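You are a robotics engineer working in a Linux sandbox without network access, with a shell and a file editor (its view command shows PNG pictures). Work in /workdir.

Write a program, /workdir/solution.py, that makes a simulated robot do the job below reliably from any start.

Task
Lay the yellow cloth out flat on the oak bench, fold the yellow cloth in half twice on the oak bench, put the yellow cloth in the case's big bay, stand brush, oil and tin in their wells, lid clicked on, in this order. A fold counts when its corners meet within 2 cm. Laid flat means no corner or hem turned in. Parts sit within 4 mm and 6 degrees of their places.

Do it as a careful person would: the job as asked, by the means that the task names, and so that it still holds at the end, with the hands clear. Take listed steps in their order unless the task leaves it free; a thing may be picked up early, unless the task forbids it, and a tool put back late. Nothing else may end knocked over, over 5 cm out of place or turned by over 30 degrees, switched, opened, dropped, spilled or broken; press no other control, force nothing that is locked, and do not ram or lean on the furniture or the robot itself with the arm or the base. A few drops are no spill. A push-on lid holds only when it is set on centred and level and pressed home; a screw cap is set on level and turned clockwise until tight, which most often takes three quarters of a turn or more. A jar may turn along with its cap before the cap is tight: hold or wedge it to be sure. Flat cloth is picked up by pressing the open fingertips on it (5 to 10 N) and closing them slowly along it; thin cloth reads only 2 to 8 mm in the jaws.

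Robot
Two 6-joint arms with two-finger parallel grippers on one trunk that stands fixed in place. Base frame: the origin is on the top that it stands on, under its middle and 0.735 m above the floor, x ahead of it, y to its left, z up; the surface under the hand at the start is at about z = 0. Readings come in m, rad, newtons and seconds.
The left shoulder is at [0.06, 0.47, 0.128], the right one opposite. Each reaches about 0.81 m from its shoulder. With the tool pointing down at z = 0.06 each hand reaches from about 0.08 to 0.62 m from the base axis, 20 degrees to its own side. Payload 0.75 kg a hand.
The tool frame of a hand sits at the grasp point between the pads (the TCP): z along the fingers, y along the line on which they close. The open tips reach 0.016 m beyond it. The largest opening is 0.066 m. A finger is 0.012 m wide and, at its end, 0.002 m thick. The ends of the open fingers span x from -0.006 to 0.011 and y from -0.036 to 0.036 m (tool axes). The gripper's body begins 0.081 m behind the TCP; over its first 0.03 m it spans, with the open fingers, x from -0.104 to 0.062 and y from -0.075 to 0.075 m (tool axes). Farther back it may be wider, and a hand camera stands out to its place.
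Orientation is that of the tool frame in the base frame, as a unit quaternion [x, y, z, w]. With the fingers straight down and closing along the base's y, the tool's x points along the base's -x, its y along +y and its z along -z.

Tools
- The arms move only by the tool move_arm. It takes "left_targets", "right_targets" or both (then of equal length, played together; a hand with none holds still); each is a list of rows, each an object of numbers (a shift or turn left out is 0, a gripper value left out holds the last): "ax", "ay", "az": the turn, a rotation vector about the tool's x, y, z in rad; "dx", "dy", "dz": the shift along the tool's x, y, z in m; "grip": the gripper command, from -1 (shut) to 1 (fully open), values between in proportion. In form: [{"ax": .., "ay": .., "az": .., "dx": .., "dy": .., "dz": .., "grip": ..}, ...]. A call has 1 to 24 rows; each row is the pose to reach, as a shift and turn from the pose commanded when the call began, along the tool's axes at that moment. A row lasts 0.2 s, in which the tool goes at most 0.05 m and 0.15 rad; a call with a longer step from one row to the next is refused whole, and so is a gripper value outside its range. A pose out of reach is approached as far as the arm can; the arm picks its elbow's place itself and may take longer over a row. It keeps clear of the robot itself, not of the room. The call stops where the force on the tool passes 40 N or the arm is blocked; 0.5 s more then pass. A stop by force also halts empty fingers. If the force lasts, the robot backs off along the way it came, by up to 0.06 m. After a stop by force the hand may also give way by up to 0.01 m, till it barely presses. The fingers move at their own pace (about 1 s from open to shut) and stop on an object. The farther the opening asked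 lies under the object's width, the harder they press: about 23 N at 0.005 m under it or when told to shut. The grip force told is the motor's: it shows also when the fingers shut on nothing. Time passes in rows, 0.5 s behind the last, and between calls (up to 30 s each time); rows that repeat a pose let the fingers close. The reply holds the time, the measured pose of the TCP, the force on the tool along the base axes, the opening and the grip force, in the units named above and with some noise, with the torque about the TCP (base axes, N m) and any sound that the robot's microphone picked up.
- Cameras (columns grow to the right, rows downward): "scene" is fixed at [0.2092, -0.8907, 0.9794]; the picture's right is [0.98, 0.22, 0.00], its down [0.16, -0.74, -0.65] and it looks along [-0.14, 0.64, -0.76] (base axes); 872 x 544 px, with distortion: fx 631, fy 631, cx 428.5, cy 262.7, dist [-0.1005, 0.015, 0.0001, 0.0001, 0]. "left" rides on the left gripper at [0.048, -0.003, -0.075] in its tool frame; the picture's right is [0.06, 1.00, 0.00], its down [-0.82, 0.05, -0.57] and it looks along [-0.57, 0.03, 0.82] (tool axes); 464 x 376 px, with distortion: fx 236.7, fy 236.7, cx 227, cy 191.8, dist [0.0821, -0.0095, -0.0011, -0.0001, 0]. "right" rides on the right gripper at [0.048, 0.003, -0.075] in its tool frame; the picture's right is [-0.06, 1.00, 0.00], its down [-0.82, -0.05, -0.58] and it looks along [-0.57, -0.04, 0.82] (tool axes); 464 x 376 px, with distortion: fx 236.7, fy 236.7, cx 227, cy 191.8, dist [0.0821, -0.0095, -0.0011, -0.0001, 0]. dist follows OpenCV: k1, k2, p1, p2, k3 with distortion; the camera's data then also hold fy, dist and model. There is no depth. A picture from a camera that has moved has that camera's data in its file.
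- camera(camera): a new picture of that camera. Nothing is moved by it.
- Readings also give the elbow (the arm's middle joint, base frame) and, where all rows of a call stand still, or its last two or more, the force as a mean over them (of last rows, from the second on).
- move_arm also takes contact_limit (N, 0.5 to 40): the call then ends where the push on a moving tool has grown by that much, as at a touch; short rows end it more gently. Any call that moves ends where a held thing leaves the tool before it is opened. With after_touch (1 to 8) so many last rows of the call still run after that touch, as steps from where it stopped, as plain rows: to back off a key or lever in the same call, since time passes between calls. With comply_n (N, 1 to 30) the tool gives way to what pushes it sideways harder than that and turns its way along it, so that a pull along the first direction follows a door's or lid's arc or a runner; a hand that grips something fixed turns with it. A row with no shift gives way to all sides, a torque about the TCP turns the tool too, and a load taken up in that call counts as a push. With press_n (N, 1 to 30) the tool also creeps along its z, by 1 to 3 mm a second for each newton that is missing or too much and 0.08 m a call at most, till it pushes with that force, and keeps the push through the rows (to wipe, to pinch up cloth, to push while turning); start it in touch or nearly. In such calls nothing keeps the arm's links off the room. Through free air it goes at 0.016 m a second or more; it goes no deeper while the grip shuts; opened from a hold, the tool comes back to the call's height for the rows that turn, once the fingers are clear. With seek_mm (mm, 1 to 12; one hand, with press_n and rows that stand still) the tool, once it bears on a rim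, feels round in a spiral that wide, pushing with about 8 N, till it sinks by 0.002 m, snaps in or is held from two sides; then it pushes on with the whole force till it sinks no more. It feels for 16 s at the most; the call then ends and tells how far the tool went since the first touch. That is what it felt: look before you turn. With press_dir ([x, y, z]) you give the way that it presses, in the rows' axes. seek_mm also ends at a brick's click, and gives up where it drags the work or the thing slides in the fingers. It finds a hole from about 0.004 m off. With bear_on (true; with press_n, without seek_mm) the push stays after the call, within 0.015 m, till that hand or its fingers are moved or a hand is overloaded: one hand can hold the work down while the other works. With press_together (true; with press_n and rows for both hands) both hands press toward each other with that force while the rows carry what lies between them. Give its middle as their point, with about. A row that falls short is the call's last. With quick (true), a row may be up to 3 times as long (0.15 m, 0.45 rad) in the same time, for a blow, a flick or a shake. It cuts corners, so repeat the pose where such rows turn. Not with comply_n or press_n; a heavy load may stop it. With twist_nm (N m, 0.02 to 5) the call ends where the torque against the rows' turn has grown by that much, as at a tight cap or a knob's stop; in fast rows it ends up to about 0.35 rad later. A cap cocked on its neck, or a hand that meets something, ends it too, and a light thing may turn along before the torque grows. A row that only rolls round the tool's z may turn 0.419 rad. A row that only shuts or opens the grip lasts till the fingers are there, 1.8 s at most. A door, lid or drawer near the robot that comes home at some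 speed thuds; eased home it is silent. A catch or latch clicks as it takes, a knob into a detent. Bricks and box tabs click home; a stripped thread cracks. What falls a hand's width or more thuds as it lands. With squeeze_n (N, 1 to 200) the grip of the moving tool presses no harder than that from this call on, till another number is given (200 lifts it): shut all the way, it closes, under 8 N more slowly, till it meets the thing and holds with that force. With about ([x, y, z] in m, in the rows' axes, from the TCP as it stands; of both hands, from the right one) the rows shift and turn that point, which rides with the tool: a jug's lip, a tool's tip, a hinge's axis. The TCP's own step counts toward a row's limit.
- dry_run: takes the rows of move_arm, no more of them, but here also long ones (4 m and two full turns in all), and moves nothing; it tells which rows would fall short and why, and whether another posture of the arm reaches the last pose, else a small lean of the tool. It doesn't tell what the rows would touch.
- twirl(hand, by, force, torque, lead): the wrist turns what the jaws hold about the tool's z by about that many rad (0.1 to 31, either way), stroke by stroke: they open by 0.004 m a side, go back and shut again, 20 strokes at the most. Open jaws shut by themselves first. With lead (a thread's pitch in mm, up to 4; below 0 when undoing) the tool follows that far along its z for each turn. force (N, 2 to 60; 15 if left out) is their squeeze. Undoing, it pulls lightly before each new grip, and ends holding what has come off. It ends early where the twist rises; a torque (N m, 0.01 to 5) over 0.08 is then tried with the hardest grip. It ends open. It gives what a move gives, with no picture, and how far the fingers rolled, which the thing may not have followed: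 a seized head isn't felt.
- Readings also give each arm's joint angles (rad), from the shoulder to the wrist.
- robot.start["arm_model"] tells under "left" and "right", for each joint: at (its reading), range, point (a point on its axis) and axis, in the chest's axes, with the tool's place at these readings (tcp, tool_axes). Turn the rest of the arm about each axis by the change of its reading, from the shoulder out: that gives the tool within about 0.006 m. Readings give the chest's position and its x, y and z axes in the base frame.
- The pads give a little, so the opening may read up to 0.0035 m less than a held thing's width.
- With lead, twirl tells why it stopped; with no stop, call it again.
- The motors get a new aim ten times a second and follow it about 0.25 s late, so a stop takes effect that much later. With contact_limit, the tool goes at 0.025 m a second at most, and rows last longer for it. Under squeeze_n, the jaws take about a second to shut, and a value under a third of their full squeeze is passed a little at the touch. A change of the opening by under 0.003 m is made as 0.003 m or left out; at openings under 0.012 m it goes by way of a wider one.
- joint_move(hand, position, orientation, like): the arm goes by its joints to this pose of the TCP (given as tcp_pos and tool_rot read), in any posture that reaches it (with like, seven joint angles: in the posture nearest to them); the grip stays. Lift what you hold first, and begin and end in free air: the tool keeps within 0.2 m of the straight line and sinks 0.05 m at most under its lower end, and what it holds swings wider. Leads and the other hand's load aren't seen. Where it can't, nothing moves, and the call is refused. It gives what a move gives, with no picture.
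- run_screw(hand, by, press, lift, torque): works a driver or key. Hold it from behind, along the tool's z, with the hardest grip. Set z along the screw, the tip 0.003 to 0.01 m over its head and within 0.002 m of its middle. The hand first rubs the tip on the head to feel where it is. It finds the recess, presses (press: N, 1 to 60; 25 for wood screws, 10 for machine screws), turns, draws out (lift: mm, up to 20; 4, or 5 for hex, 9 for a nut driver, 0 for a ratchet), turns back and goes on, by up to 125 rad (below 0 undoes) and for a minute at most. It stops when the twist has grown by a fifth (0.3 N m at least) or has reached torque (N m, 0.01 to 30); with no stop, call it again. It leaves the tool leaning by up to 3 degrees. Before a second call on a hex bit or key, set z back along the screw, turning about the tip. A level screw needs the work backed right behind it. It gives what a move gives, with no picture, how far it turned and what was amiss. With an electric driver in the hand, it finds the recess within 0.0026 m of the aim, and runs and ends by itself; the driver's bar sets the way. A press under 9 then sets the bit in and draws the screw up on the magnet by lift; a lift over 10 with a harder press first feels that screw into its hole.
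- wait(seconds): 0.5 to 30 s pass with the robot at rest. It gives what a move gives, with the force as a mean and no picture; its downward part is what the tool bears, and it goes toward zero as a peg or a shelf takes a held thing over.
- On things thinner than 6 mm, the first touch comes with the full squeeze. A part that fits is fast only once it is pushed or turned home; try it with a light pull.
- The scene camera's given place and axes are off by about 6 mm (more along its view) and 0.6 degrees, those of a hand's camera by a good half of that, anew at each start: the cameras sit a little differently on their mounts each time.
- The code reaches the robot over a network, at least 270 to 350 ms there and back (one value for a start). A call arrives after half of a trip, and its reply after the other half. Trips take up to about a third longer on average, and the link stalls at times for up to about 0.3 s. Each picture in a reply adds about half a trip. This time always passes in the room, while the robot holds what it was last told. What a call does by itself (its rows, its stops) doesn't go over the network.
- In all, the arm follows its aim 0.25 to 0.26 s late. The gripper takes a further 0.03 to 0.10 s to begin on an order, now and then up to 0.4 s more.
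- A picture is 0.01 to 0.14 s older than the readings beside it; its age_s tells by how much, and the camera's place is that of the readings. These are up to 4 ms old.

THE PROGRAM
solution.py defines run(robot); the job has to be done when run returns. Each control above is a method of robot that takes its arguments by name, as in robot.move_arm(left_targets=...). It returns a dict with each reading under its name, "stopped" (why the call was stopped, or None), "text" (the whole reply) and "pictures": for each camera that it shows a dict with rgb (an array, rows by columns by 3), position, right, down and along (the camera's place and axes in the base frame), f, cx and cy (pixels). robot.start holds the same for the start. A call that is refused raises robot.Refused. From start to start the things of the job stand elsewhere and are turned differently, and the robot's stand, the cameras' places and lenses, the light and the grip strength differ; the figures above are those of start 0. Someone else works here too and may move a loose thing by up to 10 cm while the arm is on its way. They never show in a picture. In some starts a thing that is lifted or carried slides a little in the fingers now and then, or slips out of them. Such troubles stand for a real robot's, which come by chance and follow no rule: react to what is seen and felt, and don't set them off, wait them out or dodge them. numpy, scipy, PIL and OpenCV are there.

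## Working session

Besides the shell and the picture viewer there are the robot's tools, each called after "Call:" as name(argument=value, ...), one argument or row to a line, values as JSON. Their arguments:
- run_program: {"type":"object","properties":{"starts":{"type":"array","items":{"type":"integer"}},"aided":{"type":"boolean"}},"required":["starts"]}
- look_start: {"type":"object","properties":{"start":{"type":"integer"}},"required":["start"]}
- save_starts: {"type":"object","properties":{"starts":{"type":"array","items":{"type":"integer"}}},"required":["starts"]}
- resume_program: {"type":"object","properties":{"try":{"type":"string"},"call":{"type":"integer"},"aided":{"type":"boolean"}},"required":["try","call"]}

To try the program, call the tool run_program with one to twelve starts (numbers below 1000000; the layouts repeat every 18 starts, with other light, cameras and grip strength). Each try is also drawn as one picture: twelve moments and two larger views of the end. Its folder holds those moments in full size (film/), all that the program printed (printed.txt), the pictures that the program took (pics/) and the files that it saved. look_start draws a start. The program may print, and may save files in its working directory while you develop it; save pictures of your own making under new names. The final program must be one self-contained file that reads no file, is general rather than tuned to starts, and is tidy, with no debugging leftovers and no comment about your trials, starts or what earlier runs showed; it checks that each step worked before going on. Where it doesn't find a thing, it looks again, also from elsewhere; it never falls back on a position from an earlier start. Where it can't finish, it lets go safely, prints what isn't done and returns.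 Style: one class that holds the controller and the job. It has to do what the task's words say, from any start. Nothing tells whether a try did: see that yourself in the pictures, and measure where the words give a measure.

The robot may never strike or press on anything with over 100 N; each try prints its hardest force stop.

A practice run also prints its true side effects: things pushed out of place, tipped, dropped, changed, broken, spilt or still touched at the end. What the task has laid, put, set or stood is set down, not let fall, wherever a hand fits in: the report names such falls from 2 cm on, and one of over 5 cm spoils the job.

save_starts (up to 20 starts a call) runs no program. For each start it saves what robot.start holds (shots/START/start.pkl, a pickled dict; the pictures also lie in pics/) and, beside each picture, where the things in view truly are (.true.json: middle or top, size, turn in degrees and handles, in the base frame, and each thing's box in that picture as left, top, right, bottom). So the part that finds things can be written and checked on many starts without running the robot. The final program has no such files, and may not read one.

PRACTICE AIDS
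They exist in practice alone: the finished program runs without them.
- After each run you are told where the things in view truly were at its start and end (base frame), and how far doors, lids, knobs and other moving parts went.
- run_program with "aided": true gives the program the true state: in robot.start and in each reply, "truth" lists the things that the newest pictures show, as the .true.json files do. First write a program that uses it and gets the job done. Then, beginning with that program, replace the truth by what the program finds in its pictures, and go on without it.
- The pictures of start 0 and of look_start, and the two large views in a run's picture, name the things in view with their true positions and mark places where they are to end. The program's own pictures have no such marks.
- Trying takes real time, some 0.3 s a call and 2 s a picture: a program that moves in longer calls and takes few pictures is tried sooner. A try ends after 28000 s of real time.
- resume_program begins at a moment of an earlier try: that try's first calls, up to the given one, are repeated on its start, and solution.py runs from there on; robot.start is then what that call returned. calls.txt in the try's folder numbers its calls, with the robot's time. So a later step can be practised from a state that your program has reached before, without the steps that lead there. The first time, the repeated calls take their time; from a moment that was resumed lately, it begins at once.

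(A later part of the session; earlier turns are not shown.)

```bash
cd /workdir/dev; cat parts/45_fold*
```

```text
    # ------------------------------------------------------------------ folding

    def plan_first_fold(self, box):
        """How the hands take the two far corners of the flat cloth, or None."""
        ends = [box.tips[np.argmax(box.tips @ [1, side])] for side in (1, -1)]
        inward = heading(ends[0] - ends[1]) + np.pi / 2
        plans = [(0.8 * (left + right), self.plan_bites([cloth_tip(ends[0], inward + np.pi / 4 + left),
                                                         cloth_tip(ends[1], inward - np.pi / 4 - right)], (1, -1)))
                 for left, right in product((0.0, 0.25, 0.5), repeat=2)]
        return min((plan for plan in plans if plan[1]), key=lambda plan: plan[0] + plan[1].cost, default=(0, None))[1]

    def corner_ahead(self, view, side):
        """The left (`side` 1) or right (-1) corner of the half that has been laid on the bench, or None."""
        cloth = self.map_cloth([view], LAYER)
        if cloth is None or (cloth.outline[:, 0] > TURNING_POINT[0] + 0.1).sum() < 30:
            return None
        k = np.where(cloth.outline[:, 0] > TURNING_POINT[0] + 0.1, cloth.outline @ [1.0, side], -np.inf).argmax()
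        ring = project(view, edge_ring(at(cloth.outline[k], LAYER), 0.006, 12)[0])
        seen = in_picture(view, ring).all() and sample(view.robot, ring).max() < 0.5
        self.note("corner", view.camera, side, cloth.outline[k], seen, tip_angles(cloth.outline, 14)[k].round(2))
        return cloth.outline[k] if seen and tip_angles(cloth.outline, 20)[k] < 2.6 else None

    def lay_lower_half(self, yaws):
        """Draw the hanging cloth backwards over the bench; returns its trailing corners if they lie well."""
        looking = {"left": -1.35, "right": 1.35}
        self.move_pair(*[self.pair(TURNING_POINT + [x, 0.0], FOLD_SPAN, z,
                                   {hand: yaws[hand] + share * (looking[hand] - yaws[hand]) for hand in HANDS},
                                   lean=np.array([0.2 * share, 0.0])) for x, z, share in LOWER_HALF], step=0.02)
        self.call("wait", seconds=0.5)
        views = [self.look(hand) for hand in HANDS]
        self.gaps('half')
        sighted = [[self.corner_ahead(view, side) for view in views[::side]] for side in (1, -1)]
        for left, right in product(*sighted):
            if left is not None and right is not None and abs(norm(left - right) - 0.305) < 0.025:
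                return np.array([left, right])
        return None

    def take_to_fold(self, planner, folds):
        """Take the cloth as planned, looking at it anew after a miss; returns the pinches, or None."""
        for _ in range(3):
            bites = planner(self.cloth.box)
            if bites is None or self.take(bites):
                return bites
            if not self.survey_cloth(None, folds):
                break
        return None

    def first_fold(self):
        """Hang the cloth from an edge, lay its lower half down backwards and its upper half forwards onto it.

        Says whether it then lies neatly folded.
        """
        bites = self.take_to_fold(self.plan_first_fold, 0)
        if bites is None:
            return False
        self.C("taken")
        swing = wrap(np.pi / 2 - heading(bites.left.grip - bites.right.grip))
        yaws = {"left": bites.left.yaw + swing, "right": bites.right.yaw + swing}
        self.hang(bites, TURNING_POINT + [0.3, 0.0], FOLD_SPAN, yaws)
        for tries_left in (2, 1, 0):
            corners = self.lay_lower_half(yaws)
            if corners is not None or not tries_left or not self.holds_cloth(*HANDS):
                break
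            self.move_pair(*[self.pair(TURNING_POINT + [x, 0.0], FOLD_SPAN, z, yaws) for x, z in ((0.12, 0.28), (0.25, 0.35))])
        if corners is None or not self.holds_cloth(*HANDS):
            self.move_pair(self.pair(TURNING_POINT, FOLD_SPAN, 0.012, yaws), step=0.02)
            self.let_go(*HANDS)
            return False
        angle = heading(corners[0] - corners[1])
        forward, left = along(angle - np.pi / 2), along(angle)
        start = TURNING_POINT + [0.035, 0.0]
        target = corners.mean(0) - FIRST_INSET * forward
        turned = {hand: yaw + angle - np.pi / 2 for hand, yaw in yaws.items()}
        self.move_pair(*[self.pair(start + share * (target - start), FOLD_SPAN, z, turned,
                                   np.pi / 2 + min(1, 2 * share) * (angle - np.pi / 2))
                         for share, z in ((0.35, 0.125), (0.6, 0.1), (0.82, 0.06), (0.96, 0.033), (1.01, 0.022))], step=0.02)
        self.move_pair(self.pair(target, FOLD_SPAN, 0.012, turned, angle), step=0.01)
        self.gaps('down'); self.st('left'); self.st('right')
        self.let_go_flat({"left": unit(forward + left), "right": unit(forward - left)}, 2, drawn=True)
        self.gaps('folded')
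        if not self.survey_cloth(corners.mean(0) - 0.08 * forward, 1):
            return False
        off = TURNING_POINT[1] - self.cloth.middle[1]
        if not self.plan_second_fold(self.cloth.box):
            off = min(off, -0.016)
        if abs(off) < 0.015:
            return True
        way = np.sign(off) * left
        self.shove("left" if off > 0 else "right", self.cloth.middle + 0.11 * way, 1.1 * abs(off) * way)
        return self.survey_cloth(self.cloth.middle + abs(off) * way, 1)

    def plan_second_fold(self, box):
        """How the hands take the left end of the strip, at its open corners and at its fold; or None."""
        taken, goals = ([np.argmax(box.corners @ [side, end]) for side in (1, -1)] for end in (1, -1))
        forward = heading(box.corners[goals].mean(0) - box.corners[taken].mean(0))
        if norm(box.corners[goals[0]] - box.corners[taken[0]]) < 0.28:
            return None
        plans = [(0.8 * (abs(left) + 0.3 * abs(right)),
                  self.plan_bites([cloth_tip(box.tips[taken[0]], forward - np.pi / 4 + left, 2, opening=0.05),
                                   cloth_tip(box.tips[taken[1]], forward + np.pi / 4 + right, 2)], (1, sense)))
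                 for left, right, sense in product((0.0, 0.2), (0.0, 0.15, 0.3, 0.45), (1, -1))]
        bites = min((plan for plan in plans if plan[1]), key=lambda plan: plan[0] + plan[1].cost, default=(0, None))[1]
        if bites:
            bites.goal, bites.forward = box.corners[goals[0]], forward
            self.note("PLAN", [(round(b.yaw, 2), b.tilt, round(b.inward - forward, 2)) for b in (bites.left, bites.right)])
        return bites

    def shift_between(self, before, after, corner):
        """How far a corner of the cloth has moved from one view to the next."""
        spots, shifts = around(at(corner, 2 * LAYER), 0.03, 0.003), around(np.zeros(3), 0.025, 0.001)
        first, last = (ramp(sample(view.yellowness - view.redness, project(view, points)), 0.15, 0.55)
                       for view, points in ((before, spots), (after, spots + shifts[:, None])))
        misfits = ((last - first) ** 2).mean(1)
        self.note("shift", shifts[misfits.argmin(), :2], misfits.min().round(4), first.mean().round(2))
        return shifts[misfits.argmin(), :2] * (misfits.min() < 0.03 and first.mean() > 0.1)

    def second_fold(self):
        """Carry the strip's left end over to its right end and lay it down there; says whether it then lies folded.

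        The end turns over on the way, so the jaws turn to let it trail from their other side.
        """
        bites = self.take_to_fold(self.plan_second_fold, 1)
        if bites is None:
            return False
        self.C("taken")
        before = self.look("scene")
        forward, across = along(bites.forward), along(bites.forward + np.pi / 2)
        start, span = (bites.left.grip + bites.right.grip) / 2, norm(bites.left.grip - bites.right.grip) + 0.013

        def carry(middle, z, share, lean=0.0, splay=0.0):
            yaws = {hand: bite.yaw - share * (wrap(bite.inward - bites.forward) + side * np.pi / 4)
                    for hand, bite, side in zip(HANDS, (bites.left, bites.right), (-1, 1))}
            self.move_pair(self.pair(middle, span, z, yaws, heading(across), lean * forward, splay), step=0.013)

        carry(start + 0.02 * forward, 0.035, 0.0)
        carry(start + 0.06 * forward, 0.075, 0.2)
        end = bites.goal - SECOND_INSET[0] * forward - (SECOND_INSET[1] + span / 2) * across
        for short, *stop in FOLD_ARC[:4]:
            carry(end - short * forward, *stop)
        end = end + self.shift_between(before, self.look("scene"), bites.goal)
        for short, *stop in FOLD_ARC[4:]:
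            carry(end - short * forward, *stop)
        self.settle(*HANDS, within=0.0015, tries=2)
        self.gaps('down'); self.st('left'); self.st('right'); self.pic('left', 'down')
        ways = {}
        for hand, outward in (("left", unit(forward + across)), ("right", unit(forward - across))):
            tip, rotation = self.pose(hand)
            ways[hand] = [(at(tip[:2] + out * outward, z + self.floor[hand]), rotation, opening) for out, z, opening in UNROLL]
        self.move(ways, step=0.008)
        self.gaps('folded'); self.pic('left', 'opened'); self.pic('right', 'opened')
        self.survey_cloth(end - 0.04 * forward, 2)
        return self.cloth.box is not None and self.cloth.area < 0.034

    def make_ready(self):
        """Turn the second fold toward the case and stroke the open corners flat; says whether the cloth then lies neatly folded."""
        corner = self.cloth.box.corners[np.argmax(self.cloth.box.corners @ [1, -1])]
        self.smooth_toward(corner, unit(corner - self.cloth.middle), (0.11, 0.06))
        spin = wrap(self.case[2] + np.pi / 2 - self.edge_toward(np.pi / 2)[1])
        self.shove("right", self.cloth.middle + np.clip((PACKET_SPOT - self.cloth.middle) / 2, -0.025, 0.025), np.zeros(2), spin)
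        self.survey_cloth(PACKET_SPOT, 2)
        if self.cloth.box is not None:
            self.stroke_corners([np.argmax(self.cloth.box.corners @ way) for way in ([-1, 1],)], CROSS_STROKE)
            self.corner_pics()
        return self.survey_cloth(self.cloth.middle, 2)

    def smooth_toward(self, corner, way, distances, floor=0.0):
        """Smooth the folded cloth out toward its open corners, pinning it at these distances from them."""
        hand, waist = "right", heading(corner - SHOULDERS["right"])
        yaw = min((waist + wrap(heading(way) + side * np.pi / 2 - waist) for side in (1, -1)), key=lambda yaw: abs(yaw - waist))
        above = at(corner - distances[0] * way, floor + 0.05)
        self.park(other(hand))
        self.travel(hand, above, self.upright(hand, above, yaw), 0.012, height=0.07)
        for distance in distances:
            self.smooth(hand, corner - distance * way, yaw, way, floor + 0.013, 0.012, 0.064)
            self.gaps('smooth')

    def shove(self, hand, spot, shift, spin=0.0):
        """Press the open fingertips on the folded cloth, and draw or turn it on the bench."""
        rotation = self.upright(hand, at(spot + shift, 0.05), heading(spot - SHOULDERS[hand]) - spin / 2)
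        self.park(other(hand))
        self.travel(hand, at(spot, 0.05), rotation, 0.06, height=0.08)
        self.go(hand, (at(spot, 0.012), rotation), step=0.008)
        for _ in range(2):
            position, axes = self.arms[hand].command
            self.send({hand: [(position + at(share * shift, 0.0), axes @ about_z(-share * spin), 0.06)
                              for share in np.r_[0, 0, 0, np.linspace(0, 0.5, 13 if spin else 5), 0.5]]},
                      press_n=4, press_dir=self.press_way(hand))
            self.st(hand, 'shoved')
        tip, rotation = self.pose(hand)
        self.go(hand, (at(tip, 0.07), rotation), step=0.015)
        self.gaps('slid')

    def edge_toward(self, angle):
        """The middle of the folded cloth's edge that faces this way most nearly, and the way inward from it."""
        far, near = (self.cloth.box.corners[np.argmax(self.cloth.box.corners @ along(angle + side * np.pi / 4))] for side in (1, -1))
        return (far + near) / 2, heading(far - near) + np.pi / 2

    def stow(self):
        """Draw the cloth by its second fold over the case's wall into the bay; says whether it then lies there.

        A pinch at that fold takes all layers along, as one at an open edge does not.
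        """
        hand = "right"
        self.park(other(hand))
        self.find_case()
        for _ in range(4):
            middle, inward = self.edge_toward(-np.pi / 2)
            bite = self.plan_bite(hand, cloth_tip(middle, inward, layers=4.5, pointed=False, opening=0.048), -1)
            if bite is None:
                shift = PACKET_SPOT - self.cloth.middle
                self.shove(hand, self.cloth.middle + 0.04 * unit(shift), shift)
            elif self.pinch(hand, bite):
                break
            else:
                self.let_go(hand)
            if not self.survey_cloth(None, 2):
                return False
        else:
            return False
        self.go(hand, (at(bite.grip + 0.015 * along(inward), 0.055), bite.rotation), step=0.015)
        self.gaps('raised'); self.pic(hand, 'raised')
        start, goal = bite.grip, self.from_case(BAY_MIDDLE + [0.0, -0.058, 0.0])[:2]
        swing = wrap(self.case[2] + np.pi / 2 - inward)
        tips = [(at(start + [min(1, 2 * share), share] * (goal - start), z), min(1, 2 * share))
                for share, z in ((0.1, 0.06), (0.5, 0.06), (0.75, 0.055), (0.92, 0.04), (1.0, 0.024))]
        self.go(hand, *[(tip, self.upright(hand, tip, bite.yaw + share * swing)) for tip, share in tips], step=0.012)
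        self.gaps('in')
        self.let_go_flat({hand: along(inward + swing + np.pi)}, 4, (0.0, 0.012), CASE_FLOOR)
        self.gaps('bay')
        self.smooth_toward(self.from_case(BAY_MIDDLE + [-0.077, 0.077, 0.0])[:2], along(self.case[2] + 0.75 * np.pi),
                           (0.175, 0.125, 0.075), CASE_FLOOR)
        return self.lies_in_bay()

    def lies_in_bay(self):
        """Look whether the cloth lies folded between the bay's walls."""
        cloth = self.map_cloth([self.find_case()], 0.012)
        if cloth is None:
            return False
        local = (cloth.outline - self.case[:2]) @ about_z(self.case[2])[:2, :2]
        box = self.fit_box(cloth)
        self.state_log(cloth, box, self.count_folds(cloth, box), 'bay')
        self.note("bay margin", (BAY_HALF - np.abs(local - BAY_MIDDLE[:2]).max(0)))
        return (np.abs(local - BAY_MIDDLE[:2]) < BAY_HALF).all() and self.count_folds(cloth, box) == 2

    def pack_cloth(self):
        """Lay the cloth flat, fold it twice and put it in the bay, starting over where a step has gone wrong."""
        for attempt in range(ATTEMPTS):
            self.last_attempt = attempt == ATTEMPTS - 1
            self.survey_cloth()
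            if attempt and self.cloth.area < 0.06:
                self.fetch(self.cloth)
                self.survey_cloth(CLOTH_SPOT)
            if self.lay_flat() and self.first_fold() and self.second_fold() and self.make_ready() and self.stow():
                return
        raise Unfinished("the cloth could not be laid flat, folded and put in the bay")
```

```bash
cd /workdir/dev; sed -n 295,300p parts/00_head.py; sed -n 1,70p parts/10_motion.py; cat parts/30_cloth_see*
```

```text
def cross(a, b):
    return a[..., 0] * b[..., 1] - a[..., 1] * b[..., 0]


class Job:
    """The controller and the job."""

    def __init__(self, robot):
        self.robot = robot
        self.reading = robot.start
        self.arms = {hand: self.describe_arm(hand) for hand in HANDS}
        self.errors = {"left": np.zeros(15), "right": np.zeros(15), "scene": np.zeros(6)}
        self.sightings = []
        self.wood = {}
        self.case = None
        self.cloth = None
        self.feet = {}
        self.packed = []
        self.heap = None
        self.retry = self.last_attempt = False
        self.heard = ""
        self.missed = []
        self.chance = np.random.default_rng(0)
        self.last_round = SimpleNamespace(points=[], edge=False, area=0.0)
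        self.floor = dict.fromkeys(HANDS, 0.0)

    # ------------------------------------------------------------------ kinematics

    def describe_arm(self, hand):
        """Link sizes, joint ranges, camera mount and command state of one arm."""
        model = self.robot.start["arm_model"][hand]
        points = np.array(model["point"])
        sense = np.sign(model["axis"][0][2])
        upper = points[3] - points[1]
        crank = np.arcsin(upper[:2] @ along(sense * model["at"][0]) / norm(upper)) - model["at"][1]
        zero = np.array([0, crank, -crank, 0, 0, 0])
        position, rotation = self.read_tool(hand)
        picture = self.robot.start["pictures"][hand]
        camera_axes = np.column_stack([picture["right"], picture["down"], picture["along"]])
        return SimpleNamespace(
            shoulder=points[1] + self.robot.start["chest position"],
            links=(norm(upper), norm(points[5] - points[3]), norm(model["tcp"] - points[5])),
            signs=np.array([sense, 1, 1, sense, 1, sense]),
            zero=zero,
            limits=np.array(model["range"])[[0, 1, 3, 4, 5, 6]] + zero[:, None],
            mount=(rotation.T @ (picture["position"] - position), turn(turn_of(rotation.T @ camera_axes))),
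            command=(position, rotation),
            drift=np.zeros(6),
            goal=None,
        )

    def read_tool(self, hand):
        rotation = Rotation.from_quat(self.reading[f"{hand}_tool_rot"]).as_matrix()
        return np.array(self.reading[f"{hand}_tcp_pos"]), rotation

    def forward(self, hand, angles):
        """TCP pose at these joint angles."""
        arm = self.arms[hand]
        waist = about_z(angles[0])
        upper, fore = waist @ about_y(angles[1]), waist @ about_y(angles[1] + angles[2])
        tool = fore @ about_z(angles[3]) @ about_y(angles[4]) @ about_z(angles[5])
        return arm.shoulder + np.column_stack([upper[:, 2], fore[:, 2], tool[:, 2]]) @ arm.links, tool

    def inverse(self, hand, position, rotation):
        """Joint angles for a TCP pose, elbow up and wrist unflipped."""
        arm = self.arms[hand]
        upper, fore, tool = arm.links
        wrist = position - tool * rotation[:, 2] - arm.shoulder
        waist = heading(wrist)
        elbow = np.arccos(np.clip((wrist @ wrist - upper**2 - fore**2) / (2 * upper * fore), -1, 1))
        lift = np.arctan2(norm(wrist[:2]), wrist[2]) - np.arctan2(fore * np.sin(elbow), upper + fore * np.cos(elbow))
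        rest = (about_z(waist) @ about_y(lift + elbow)).T @ rotation
        return np.array([waist, lift, elbow, np.arctan2(rest[1, 2], rest[0, 2]),
                         np.arccos(np.clip(rest[2, 2], -1, 1)), np.arctan2(rest[2, 1], -rest[2, 0])])
    # ------------------------------------------------------------------ seeing the cloth

    def map_cloth(self, views, z=0.003):
        """The cloth's outline from above, as these views show it, or None."""
        points = grid(*MAP_RANGE, 0.001, z)
        total, weights, close = (np.zeros(points.shape[:2], np.float32) for _ in range(3))
        for view in views:
            pixels = project(view, points)
            rays = view.pos - points
            steep = rays[..., 2] / norm(rays)
            seen = in_picture(view, pixels) & (sample(view.robot, pixels) < 0.5) & (rays @ view.rot[:, 2] < 0)
            weight = seen * steep**8 / rays[..., 2] ** 3
            total += weight * sample(view.yellowness - view.redness, pixels)
            weights += weight
            if view.camera in HANDS:
                close = np.maximum(close, seen * steep)
        yellow = total / (weights + 1e-9)
        count, labels = cv2.connectedComponents(cv2.morphologyEx((yellow > 0.34).astype(np.uint8), cv2.MORPH_OPEN, disc(1)))
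        strong = np.bincount(labels[yellow > 0.55], minlength=count)
        strong[0] = 0
        if strong.max() < 3000:
            return None
        parts = np.isin(labels, np.flatnonzero((strong > 150) & (strong > 0.4 * np.bincount(labels.ravel()))))
        joined = cv2.morphologyEx((parts | (labels == strong.argmax())).astype(np.uint8), cv2.MORPH_CLOSE, disc(3))
        border = max(cv2.findContours(joined, cv2.RETR_EXTERNAL, cv2.CHAIN_APPROX_NONE)[0], key=cv2.contourArea)
        mask = cv2.fillPoly(np.zeros_like(joined), [border], 1)
        outline = resample(gaussian_filter1d(map_points(border[:, 0, ::-1]), 1.2, axis=0, mode="wrap"))
        area = cross(outline, np.roll(outline, -1, 0)).sum() / 2
        rim = cv2.morphologyEx(mask, cv2.MORPH_GRADIENT, disc(8))
        return SimpleNamespace(outline=outline if area > 0 else outline[::-1], area=abs(area), mask=mask, views=views,
                               middle=map_points(np.argwhere(mask).mean(0)), unseen=rim & (close < 0.8))

    def look_down(self, hand, spot, height):
        """A view of a spot from above it; the other hand makes room."""
        tip = at(spot, height)
        toward = heading(spot - SHOULDERS[hand])
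        choices = [(tip - at(back * along(toward), 0.0), toward + shift) for back in np.arange(0.0, 0.25, 0.03)
                   for shift in (0.0, 0.8, -0.8)]
        poses = [(point, hand_viewing(point, at(spot, 0.0), yaw)) for point, yaw in choices]
        pose = next((pose for pose in poses if self.slack(hand, *pose) > 0.05 and room_gap(*pose) > 0.01), None)
        if pose is None:
            return None
        self.make_room(other(hand), pose)
        self.travel(hand, *pose, OPEN)
        return self.look(hand)

    def make_room(self, hand, pose):
        """Park this hand if it is near a pose that the other one is to take."""
        if hands_gap(self.pose(hand), pose) < 0.12 or norm(self.pose(hand)[0][:2] - pose[0][:2]) < 0.3:
            self.park(hand)

    def survey_cloth(self, spot=None, folds=0):
        """Map the cloth, looking down on it until all of its outline is seen; says whether it lies folded so often.

        At the last attempt, folds that are only roughly right will do.
        """
        views, z = [self.look("scene")], 0.003 + LAYER * folds
        cloth = self.map_cloth(views, z)
        spots = [cloth.middle] if spot is None and cloth else [] if spot is None else [spot]
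        spots += [CLOTH_SPOT + [0.0, y] for y in (0.0, 0.2, -0.2)]
        for _ in range(6):
            hand = "left" if spots[0][1] > -0.03 else "right"
            view = self.look_down(hand, spots.pop(0), 0.27)
            views += [view] if view else []
            cloth = self.map_cloth(views, z)
            if cloth:
                count, _, stats, middles = cv2.connectedComponentsWithStats(cloth.unseen)
                if count == 1 or stats[1:, 4].max() < 150:
                    break
                spots = [map_points(middles[1 + stats[1:, 4].argmax(), ::-1])]
            elif not spots:
                break
        if cloth is None:
            raise Unfinished("the cloth was not found")
        cloth.box = self.fit_box(cloth)
        cloth.folds = self.count_folds(cloth, cloth.box)
        self.state_log(cloth, cloth.box, cloth.folds, folds)
        self.cloth = cloth
        roughly = folds > 0 and cloth.box is not None and 0.075 < cloth.area * 2**folds < 0.135
        return cloth.folds == folds or (roughly and self.last_attempt)

    def cloth_tips(self, cloth):
        """Tips of the outline: place, way inward, and how much each looks like a true corner."""
        outline = cloth.outline
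        fine, middle, coarse = (tip_angles(outline, reach) for reach in (7, 15, 30))
        blend = fine + middle + 0.5 * coarse
        tips = []
        for k in np.flatnonzero((blend == minimum_filter1d(blend, 41, mode="wrap")) & (middle < 2.6)):
            ahead, behind = (unit(outline[(k + step) % len(outline)] - outline[k]) for step in (28, -28))
            inward = heading(ahead) + coarse[k] / 2
            score = -2.0 * max(0, fine[k] - 1.8) - 1.5 * max(0, middle[k] - 1.75) - max(0, abs(coarse[k] - 1.55) - 0.25)
            tips.append(cloth_tip(outline[k], wrap(inward), pointed=middle[k] < 2.1, score=score))
        return tips

    def fit_box(self, cloth):
        """The outline as a four-sided figure: its corners, and how far the outline strays from it."""
        outline = cloth.outline
        corners = cv2.boxPoints(cv2.minAreaRect((outline * 1000).astype(np.float32))).astype(float) / 1000
        if cross(corners[1] - corners[0], corners[2] - corners[1]) < 0:
            corners = corners[::-1]
        marks = [int(norm(outline - corner).argmin()) for corner in corners]
        lines, bulge = [], 0.0
        for start, end in zip(marks, np.roll(marks, -1)):
            side = np.roll(outline, -start, 0)[:(end - start) % len(outline)]
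            if len(side) < 40:
                return None
            line = cv2.fitLine(side[12:-12].astype(np.float32), cv2.DIST_L1, 0, 1e-4, 1e-4).ravel().astype(float)
            lines.append((line[2:], line[:2]))
            bulge = max(bulge, np.abs(cross(line[:2], side[12:-12] - line[2:])).max())
        corners = np.array([p + d * cross(q - p, e) / (cross(d, e) + 1e-9)
                            for (p, d), (q, e) in zip(lines, lines[-1:] + lines[:-1])])
        return SimpleNamespace(corners=corners, tips=outline[marks], bulge=bulge,
                               sides=norm(np.roll(corners, -1, 0) - corners),
                               blunt=np.array([norm(outline - corner).min() for corner in corners]),
                               points=minimum_filter1d(tip_angles(outline, 10), 13, mode="wrap")[marks])

    def count_folds(self, cloth, box):
        """How often the cloth lies folded, going by its outline; None unless it is flat or neatly folded."""
        if box is None:
            return None
        short, long = sorted((box.sides[::2], box.sides[1::2]), key=sum)
        if short.min() > 0.29 and cloth.area > 0.089 and box.bulge < 0.012:
            return 0 if (box.blunt < np.where(box.points < 2.05, 0.028, 0.016)).all() else None
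        if long.min() > 0.29 and 0.135 < short.min() and short.max() < 0.175 and box.bulge < 0.014:
            return 1
        if box.sides.min() > 0.13 and box.sides.max() < 0.185 and box.bulge < 0.02:
            return 2
        return None
```

```bash
cd /workdir/dev; cat parts/40_cloth_do*
```

```text
    # ------------------------------------------------------------------ handling the cloth

    def press_way(self, hand):
        """The way to press, in the rows' axes, so that the soft arm pushes straight down."""
        arm = self.arms[hand]
        outward = unit(self.pose(hand)[0][:2] - SHOULDERS[hand])
        return (arm.command[1].T @ unit(at(-0.3 * outward, -1.0))).tolist()

    def holds_cloth(self, *hands):
        return all(0.0004 < self.opening(hand) < 0.02 for hand in hands)

    def plan_bite(self, hand, tip, sense, avoid=None, floor=0.0):
        """A pinch at a tip of the cloth's outline: one finger beside the cloth, the other on it; or None.

        The hand tilts about its closing line where it must.
        """
        waist = heading(tip.point - SHOULDERS[hand])
        yaw = waist + wrap(tip.inward + sense * np.pi / 2 - waist)
        for tilt in (0.0, 0.15, -0.15, 0.3, -0.3, 0.4, -0.4, 0.5, -0.5, 0.6, -0.6):
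            bite = SimpleNamespace(**vars(tip), yaw=yaw, tilt=tilt)
            self.aim_bite(bite, bite.point, bite.layers)
            poses = [(at(xy, floor + z), bite.rotation) for xy, z in ((bite.spot, 0.0), (bite.spot, 0.05), (bite.grip, 0.0))]
            if self.things_gap(*poses[0], bite.opening) > 0.005 and all(
                    self.slack(hand, *pose) > 0.05 and room_gap(*pose) > 0.012
                    and (avoid is None or hands_gap(pose, avoid) > 0.015) for pose in poses):
                return bite
        return None

    @staticmethod
    def aim_bite(bite, point, layers):
        """Set where the jaws come down and end, and how they roll as they close, so that the outer finger scrapes the bench."""
        bite.point = point
        bite.spot, bite.grip = (point + (share * bite.opening - bite.outside) * along(bite.inward) for share in (0.5, 1.0))
        bite.openings = np.linspace(bite.opening, 0.0, int(bite.opening / 0.006) + 1)
        rolls = (layers - 0.7) * PRESSED_LAYER / np.clip(bite.openings, 0.015, bite.opening - bite.outside - 0.006)
        bite.rotations = [hand_down(bite.yaw, bite.tilt * along(bite.yaw) + roll * (bite.outside > 0) * along(bite.inward))
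                          for roll in rolls]
        bite.rotation = bite.rotations[0]

    def plan_bites(self, tips, senses):
        """Pinches for both hands (left, right), with a pose in which the left one waits for the right; or None."""
        left, free = self.plan_bite("left", tips[0], senses[0]), self.plan_bite("right", tips[1], senses[1])
        if not left or not free:
            return None
        tip, toward = at(left.grip, 0.016), heading(tips[1].point - tips[0].point)
        best = None
        for lean, aside in [(0.0, 0.0), *product((0.35, 0.55, 0.75), (0.0, 0.6, -0.6, 1.1, -1.1))]:
            waiting = self.upright("left", tip, left.yaw, lean * along(toward + aside))
            clear = self.slack("left", tip, waiting) > 0.05 and min(room_gap(tip, waiting), self.things_gap(tip, waiting, 0.0)) > 0.01
            right = clear and self.plan_bite("right", tips[1], senses[1], (tip, waiting))
            cost = right and abs(left.tilt) + abs(right.tilt) + 0.2 * lean
            if right and (best is None or cost < best.cost):
                best = SimpleNamespace(left=left, right=right, waiting=waiting, cost=cost)
                if abs(right.tilt) <= abs(free.tilt):
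                    break
        return best

    def sight_tip(self, hand, bite):
        """Where the hovering hand sees the tip that it is to pinch, or None."""
        view = self.look(hand)
        band = 0.018 if bite.pointed else 0.003
        points = at(bite.point, 0.0) + grid((-0.03, 0.04), (-band, band + 0.0005), 0.001, LAYER) @ about_z(bite.inward).T
        yellow = sample(view.yellowness - view.redness, project(view, points)) > 0.34
        inside = np.flatnonzero(np.convolve(yellow.any(1), np.ones(8), "valid") == 8)
        if not len(inside):
            return None
        first = inside[0]
        if first == 0:
            return None if yellow[0].mean() > 0.5 else bite.point
        return points[first, int(round(np.nonzero(yellow[first:first + 3])[1].mean())), :2]

    def nip(self, hand, bite, floor=0.0):
        """Press the open fingertips down, close them toward the inner one and lift a little; says whether they hold cloth."""
        spot, rotation, opening = bite.spot, bite.rotation, bite.opening
        heights = (floor + 0.035, floor + 0.007 + PRESSED_LAYER * bite.layers)
        if self.go(hand, *[(at(spot, z), rotation, opening) for z in heights], step=0.008):
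            return False
        position, axes = self.arms[hand].command
        rows = [(position + at((opening - now) / 2 * along(bite.inward), 0.0) - (turned - rotation) @ TIP,
                 turned @ rotation.T @ axes, now) for turned, now in zip(bite.rotations, bite.openings)]
        if self.send({hand: rows[:1] * 4 + rows + rows[-1:] * 5}, press_n=8, press_dir=self.press_way(hand)):
            self.set_jaws([hand], [0.0] * 3)
        self.st(hand, 'closed')
        self.floor[hand] = self.pose(hand)[0][2] - floor - PRESSED_LAYER * bite.layers - 0.005 * abs(bite.tilt)
        self.go(hand, *[(at(bite.grip, floor + 0.02), rotation)] * 2)
        self.note("pinch", hand, bite.point, "yaw", round(bite.yaw, 2), "tilt", bite.tilt, self.holds_cloth(hand), self.opening(hand))
        if self.holds_cloth(hand):
            return True
        self.set_jaws([hand], [0.02] * 2)
        return False

    def pinch(self, hand, bite):
        """Look at a tip of the cloth from close above and take it, in up to three ways."""
        for again, extra in enumerate((0.0, -1.0, 1.5)):
            if self.travel(hand, at(bite.spot, 0.0) - 0.06 * bite.rotation[:, 2], bite.rotation, OPEN,
                           height=0.04 if again else 0.09):
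                return False
            point = self.sight_tip(hand, bite)
            self.note("sighted", hand, None if point is None else ((point - bite.point) * 1000).round())
            if point is None:
                return False
            bite.opening += 0.004 * bool(again)
            self.aim_bite(bite, point, bite.layers + extra)
            if self.nip(hand, bite):
                return True
        return False

    def take(self, bites):
        """Pinch with the left hand and then with the right; if either fails, both let go."""
        self.make_room("right", (at(bites.left.spot, 0.05), bites.left.rotation))
        for hand, bite in zip(HANDS, (bites.left, bites.right)):
            if not self.pinch(hand, bite):
                self.missed.append(bite.point)
                self.let_go(hand)
                if hand == "right":
                    self.set_down("left")
                return False
            if hand == "left":
                self.go("left", (at(bite.grip, 0.016), bites.waiting))
        return True

    def hang(self, bites, middle, span, yaws):
        """Lift the pinched cloth until it hangs from both hands, side by side over `middle`."""
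        left, right = bites.left.grip, bites.right.grip
        start, angle, apart = (left + right) / 2, heading(left - right), norm(left - right)
        first = {"left": bites.left.yaw, "right": bites.right.yaw}
        self.move_pair(*[self.pair(start + share * (middle - start), apart + share * (span - apart), z,
                                   {hand: first[hand] + share * (yaws[hand] - first[hand]) for hand in HANDS},
                                   angle + share * wrap(np.pi / 2 - angle))
                         for share, z in ((0.0, 0.05), (0.1, 0.13), (0.35, 0.22), (0.7, 0.3), (1.0, 0.34))], step=0.03)

    def set_down(self, *hands):
        """Lower these hands to the bench and let the cloth go."""
        self.move({hand: [(at(self.pose(hand)[0], 0.012), self.pose(hand)[1])] for hand in hands}, step=0.02)
        self.let_go(*hands)

    def let_go(self, *hands, rise=0.08):
        """Open the jaws a little where they are and draw the hands back."""
        self.set_jaws(hands, [min(OPEN, max(self.opening(hand) for hand in hands) + 0.014)] * 2)
        poses = {hand: self.pose(hand) for hand in hands}
        self.move({hand: [(tip - 0.025 * rotation[:, 2] + z * UP, rotation) for z in (0.005, rise)]
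                   for hand, (tip, rotation) in poses.items()}, step=0.015)

    def smooth(self, hand, pin, yaw, way, z, first, last):
        """Press the fingertips down and open the jaws, so that one finger pins the cloth while the other draws it out that way.

        They come down from height `z`, with the pinning one at `pin`, and open from `first` to `last`.
        """
        tip = at(pin + first / 2 * way, z)
        rotation = self.upright(hand, tip, yaw, SMOOTH_ROLL * way)
        if first:
            self.go(hand, (at(tip, self.pose(hand)[0][2]), rotation, first), (tip + 0.012 * UP, rotation, first), step=0.015)
        self.go(hand, (tip, rotation), step=0.008)
        position, axes = self.arms[hand].command
        openings = np.r_[[first] * 4, np.linspace(max(first + 0.006, 0.012), last, int((last - first) / 0.006)), last, last]
        self.send({hand: [(position + at((opening - first) / 2 * way, 0.0), axes, opening) for opening in openings]},
                  press_n=5, press_dir=self.press_way(hand))
        self.st(hand, 'smoothed')
        self.go(hand, *[(at(self.pose(hand)[0], z + rise), rotation) for rise in (0.015, 0.032 if first else 0.016)], step=0.015)

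    def let_go_flat(self, outward, layers, spots=CORNER_SPOTS, floor=0.0, drawn=False):
        """Let go of flaps that are to fall {hand: outward}, and press out the arches which the pinches leave behind them.

        The inner fingers stay where they are as the jaws open. `spots` are how far outward the shut fingertips then press.
        """
        grips = {hand: self.pose(hand) for hand in outward}

        def visit(stops, **options):
            ways = {hand: [] for hand in grips}
            for hand, (out, z, opening) in product(grips, stops):
                tip = at(grips[hand][0][:2] + out * outward[hand], floor + self.floor[hand] + z)
                ways[hand].append((tip, self.reachable(hand, tip, grips[hand][1]), opening))
            self.move(ways, **options)

        stack = LAYER * layers
        if drawn:
            for hand, (tip, rotation) in grips.items():
                way = unit(rotation[:2, 1]) * np.sign(rotation[:2, 1] @ outward[hand])
                self.smooth(hand, tip[:2], heading(-rotation[:, 0]), way, stack + 0.005, 0.0, 0.03)
        else:
            visit([(out, stack + 0.009, opening) for out, opening in ((0.002, 0.012), (0.008, 0.018), (0.013, 0.024), (0.014, 0.024))], step=0.01)
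        self.C("opened")
        visit([(0.02, stack + 0.02, 0.024), (0.036, stack + 0.024, 0.024), (0.03, 0.055, 0.024)], step=0.008)
        self.C("released")
        visit([(spots[0], 0.055, 0.0)] * 2)
        for spot in spots:
            visit([(spot, z, 0.0) for z in (stack + 0.018, stack + 0.006, stack / 2 - 0.002, stack / 2 - 0.002, stack + 0.018)],
                  step=0.008, free=False)
            self.C("ironed")
        visit([(spots[-1], 0.07, 0.02)])
        [self.pic(hand, 'ironed') for hand in grips if layers > 1]

    def pair(self, middle, span, z, yaws, angle=np.pi / 2, lean=(0.0, 0.0), splay=0.0):
        """Poses of both hands, `span` apart with the left one toward `angle`, leaning apart by `splay` as nearly as they can."""
        best = (-np.inf, None)
        for apart, both in product(sorted(np.arange(0.0, 0.75, 0.07), key=lambda value: abs(value - splay)), (0.0, 0.1, 0.2, 0.3)):
            poses = {}
            for hand, side in zip(HANDS, (1, -1)):
                tip = at(middle + side * span / 2 * along(angle), z)
                poses[hand] = (tip, self.upright(hand, tip, yaws[hand], lean - (both + side * apart) * along(angle)))
            gap = min(hands_gap(*poses.values()) - 0.025, *(room_gap(*pose) - 0.015 for pose in poses.values()))
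            best = max(best, (gap - 0.01 * apart, poses), key=lambda entry: entry[0])
            if gap > 0:
                return poses
        return best[1]

    def move_pair(self, *pairs, **options):
        return self.move({hand: [pair[hand] for pair in pairs] for hand in HANDS}, **options)

    # ------------------------------------------------------------------ laying the cloth flat

    def fetch(self, cloth):
        """Pinch the cloth wherever one hand gets at it, and lay it down in the middle of the bench."""
        cells = np.argwhere(cv2.erode(cloth.mask, disc(25)) if cloth.area > 0.015 else cloth.mask)
        for point in map_points(self.chance.permutation(cells)[:60]):
            hand = "left" if point[1] > 0.0 else "right"
            local = (at(point, 0.0) - at(self.case, 0.0)) @ about_z(self.case[2])
            in_bay = (np.abs(local - BAY_MIDDLE)[:2] < BAY_HALF - 0.03).all()
            tip = cloth_tip(point, heading(cloth.middle - point), layers=2)
            tip.opening, tip.outside = 0.055, -0.001
            bites = [self.plan_bite(hand, tip, sense, floor=0.011 * in_bay) for sense in (1, -1)]
            bite = next((bite for bite in bites if bite), None)
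            if bite and (in_bay or not self.ground(at(point, 0.0))):
                break
        else:
            raise Unfinished("the cloth lies where the hands cannot take it")
        self.park(other(hand))
        self.travel(hand, at(bite.spot, 0.08), bite.rotation, OPEN)
        if self.nip(hand, bite, 0.007 * in_bay):
            away = unit(CLOTH_SPOT - bite.grip if norm(CLOTH_SPOT - bite.grip) > 0.1 else [-1.0, 0.0])
            tips = [at(bite.grip, 0.15), at((bite.grip + CLOTH_SPOT) / 2 - 0.05 * away, 0.3)] + [
                at(CLOTH_SPOT + ahead * away, z) for ahead, z in ((-0.07, 0.3), (0.0, 0.18), (0.06, 0.07), (0.09, 0.025))]
            self.go(hand, *[(tip, self.upright(hand, tip, bite.yaw)) for tip in tips], step=0.025)
        self.let_go(hand)
        self.last_round = SimpleNamespace(points=[], edge=False, area=0.0)

    def plan_stroke(self, k, stroke):
        """How one hand pins the cloth while a finger of the other strokes out over corner `k`; or None."""
        corners, plans = self.cloth.box.corners, []
        hand = "left" if corners[k][1] > self.cloth.middle[1] else "right"
        holder, waist = other(hand), heading(corners[k] - SHOULDERS[hand])
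        for step, sense, lean, (pin_lean, pin_yaw) in product((1, -1), (1, -1), (0.35, 0.2, 0.1), PINS):
            hem, inward = corners[k] - corners[(k + step) % 4], unit(corners[(k - step) % 4] - corners[k])
            spot, *points = [at(corners[k] + ahead * unit(hem) + aside * inward, 0.0) for ahead, aside in stroke]
            out = unit(points[-1] - points[0])[:2]
            pin = (spot, self.upright(holder, spot, heading(spot[:2] - SHOULDERS[holder]) + pin_yaw, pin_lean * out))
            rotation = self.upright(hand, at(corners[k], 0.06), waist + wrap(heading(out) + sense * np.pi / 2 - waist), lean * out)
            jaws = 0.014 * rotation[:, 1] * np.sign(rotation[:2, 1] @ out)
            path = [(point + jaws, rotation) for point in points]
            gap = min(0.02, self.slack(holder, *pin) / 5, room_gap(*pin), 3 * self.things_gap(*pin, 0.0),
                      *(min(self.slack(hand, *pose) / 5, room_gap(*pose), hands_gap(pose, pin), 3 * self.things_gap(*pose, 0.028))
                        for pose in path))
            if gap > 0.01 and jaws[2] > 0.001 and norm(hem) > 0.015 - stroke[0][0]:
                plans.append(SimpleNamespace(hand=hand, pin=pin, path=path,
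                                             rating=gap + 2 * jaws[2] - 0.003 * pin_lean + 0.002 * self.chance.random()))
        return max(plans, key=lambda plan: plan.rating, default=None)

    def stroke_corners(self, corners, stroke):
        """Stroke these corners of the cloth's outline flat; says whether the hands could get at any."""
        plans = [plan for plan in (self.plan_stroke(k, stroke) for k in corners) if plan]
        self.note("STROKES", len(corners), [(plan.hand, round(plan.rating, 3)) for plan in plans])
        for plan in plans:
            self.stroke(plan)
        return bool(plans)

    def stroke(self, plan):
        """Stroke a pleat, an arch or a flap that lies on top out of a corner."""
        hand, holder = plan.hand, other(plan.hand)
        (spot, pinning), (start, rotation) = plan.pin, plan.path[0]
        self.make_room(hand, plan.pin)
        self.travel(holder, spot + 0.04 * UP, pinning, 0.0, height=0.08)
        self.go(holder, (spot + 0.008 * UP, pinning), step=0.008)
        self.set_jaws([holder], [0.0] * 6, press_n=12, press_dir=self.press_way(holder), bear_on=True)
        self.travel(hand, start + 0.045 * UP, rotation, 0.028, height=0.08)
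        self.pic(hand, 'before'); self.C('before')
        self.go(hand, (start + 0.01 * UP, rotation), step=0.008)
        tips = [plan.path[0][0]] * 3 + [tip for a, b in zip(plan.path, plan.path[1:]) for tip in np.linspace(a[0], b[0], 5)[1:]]
        position, axes = self.arms[hand].command
        self.send({hand: [(position + tip - start, axes, 0.028) for tip in tips]}, press_n=3, press_dir=self.press_way(hand))
        self.st(hand, f'stroked, wanted {plan.path[-1][0]}'); self.C('stroked')
        self.go(hand, *[(at(tip, z), rotation) for tip, z in ((self.pose(hand)[0], 0.03), (plan.path[1][0], 0.07))], step=0.015)
        self.pic(hand, 'after')
        self.go(holder, (spot + 0.07 * UP, pinning, 0.02), step=0.015)
        self.C('after')

    def plan_spread(self, tips, middle, flip):
        """How the hands take these two tips (left, right) and turn to lay the cloth by them, or None.

        With `flip` it comes to lie on its other face.
        """
        across = tips[0].point - tips[1].point
        side = np.sign(cross(middle - tips[1].point, across)) * (-1 if flip else 1)
        swing = wrap(np.pi / 2 - heading(across))
        plans = []
        for senses in product((1, -1), repeat=2):
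            bites = self.plan_bites(tips, senses)
            if bites:
                yaws = {hand: bite.yaw + swing + np.clip(wrap(heading([side, -sign]) - bite.inward - swing), -0.9, 0.9)
                        for hand, bite, sign in zip(HANDS, (bites.left, bites.right), (1, -1))}
                roll = max(abs(yaws["left"] + 1), abs(yaws["right"] - 1))
                if roll < 2.45:
                    plans.append(SimpleNamespace(bites=bites, yaws=yaws, side=side, tips=tips,
                                                 cost=0.6 * bites.cost + 0.1 * roll + 0.5 * max(0, abs(swing) - 1.3)))
        return min(plans, key=lambda plan: plan.cost, default=None)

    def choose_spread(self, cloth, stalled, flip=False):
        """The best two tips to spread the cloth by: like corners, an edge's length apart and on one side of it."""
        last = self.last_round
        gained = cloth.area > last.area + 0.012
        tips = self.cloth_tips(cloth)
        for tip in tips:
            if (stalled or cloth.area < 0.085) and any(norm(tip.point - point) < 0.05 for point in last.points):
                tip.score += -1.5 if not gained else 0.1 if last.edge else -0.5
            tip.score += 0.2 * self.chance.random() - sum(norm(tip.point - point) < 0.03 for point in self.missed[-4:])
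        rated = []
        for two in combinations(tips, 2):
            two = sorted(two, key=lambda tip: -tip.point[1])
            across = two[0].point - two[1].point
            offsets = cross(unit(across), cloth.outline - two[1].point)
            beyond = min(offsets.max(), -offsets.min())
            if norm(across) > 0.12:
                rated.append((two[0].score + two[1].score - 10 * beyond
                              - 5 * max(0, 0.29 - norm(across)) - 30 * max(0, norm(across) - 0.33), two))
        plans = []
        for rating, two in sorted(rated, key=lambda entry: -entry[0]):
            if plans and rating < max(score for score, _ in plans):
                break
            for order in (two, two[::-1]):
                plan = self.plan_spread(order, cloth.middle, flip) if order[0].point[1] > order[1].point[1] - 0.08 else None
                if plan:
                    plans.append((rating - plan.cost, plan))
        return max(plans, key=lambda entry: entry[0], default=(0, None))[1]

    def stretch(self, middle, span, z, yaws):
        """Draw the hands apart until the soft arms lag because the cloth is taut; returns the taut length."""
        least = 0.003
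        while span < 0.335 and self.holds_cloth(*HANDS):
            span += 0.012
            self.move_pair(self.pair(middle, span, z, yaws), step=0.004, free=False)
            lag = span - norm(self.pose("left")[0] - self.pose("right")[0])
            least = min(least, max(lag, 0.0))
            if lag - least > 0.006:
                return span - 1.8 * lag
        return span

    def spread(self, cloth, plan):
        """Take two tips, lift the cloth, stretch it and lay it down while drawing it along the bench."""
        if not self.take(plan.bites):
            return
        span = min(norm(plan.bites.left.grip - plan.bites.right.grip), 0.27)
        middle = CLOTH_SPOT + [0.06 * plan.side, 0.0]
        self.hang(plan.bites, middle, span, plan.yaws)
        span = self.stretch(middle, span, 0.34, plan.yaws)
        self.C(f"span {span:.3f} {self.opening('left')} {self.opening('right')}")
        y = CLOTH_SPOT[1] + max(0.0, span - 0.28) / 2
        stages = LAY_NEAR if plan.side > 0 else LAY_FAR
        holding = [hand for hand in HANDS if self.holds_cloth(hand)]
        if len(holding) == 1:
            hand, = holding
            self.park(other(hand))
            tips = [np.array([x, y, z]) for x, z in stages]
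            self.go(hand, *[(tip, self.upright(hand, tip, plan.yaws[hand])) for tip in tips], step=0.025)
        elif holding:
            self.move_pair(*[self.pair(np.array([x, y]), span, z, plan.yaws, lean=np.array([2.5 * max(0, x - 0.48), 0.0]))
                             for x, z in stages], step=0.02)
        edge = self.holds_cloth(*HANDS) and 0.245 < span < 0.305
        self.missed = []
        self.last_round = SimpleNamespace(points=[self.pose(hand)[0][:2] for hand in holding], edge=edge, area=cloth.area)
        if edge:
            self.let_go_flat({hand: unit([-plan.side, side]) for hand, side in zip(HANDS, (1, -1))}, 1)
        else:
            self.let_go(*(holding or HANDS))

    def lay_flat(self):
        """Spread the cloth until it lies flat where the hands can fold it; says whether it does."""
        best, stalls = 0.0, 0
        for _ in range(ROUNDS):
            for again in (False, True):
                cloth = self.cloth
                if cloth.box is None or cloth.area < (0.084 if stalls else 0.091) or (again and cloth.folds == 0):
                    break
                if not self.stroke_corners([k for k in np.argsort(-cloth.box.blunt)[:2] if cloth.box.blunt[k] > 0.011], HEM_STROKE):
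                    break
                self.survey_cloth(CLOTH_SPOT)
            cloth = self.cloth
            if cloth.folds == 0 and self.plan_first_fold(cloth.box):
                return True
            on_bench = self.ground(np.c_[cloth.outline, np.zeros(len(cloth.outline))]).mean() < 0.3 * CASE_BLOCK
            plan = on_bench and stalls < 4 and self.choose_spread(cloth, stalls > 0)
            if plan:
                self.spread(cloth, plan)
            else:
                self.fetch(cloth)
            self.survey_cloth(CLOTH_SPOT)
            best = max(best, cloth.area) if plan else 0.0
            stalls = stalls + 1 if self.cloth.area < best + 0.003 else 0
        return False
```

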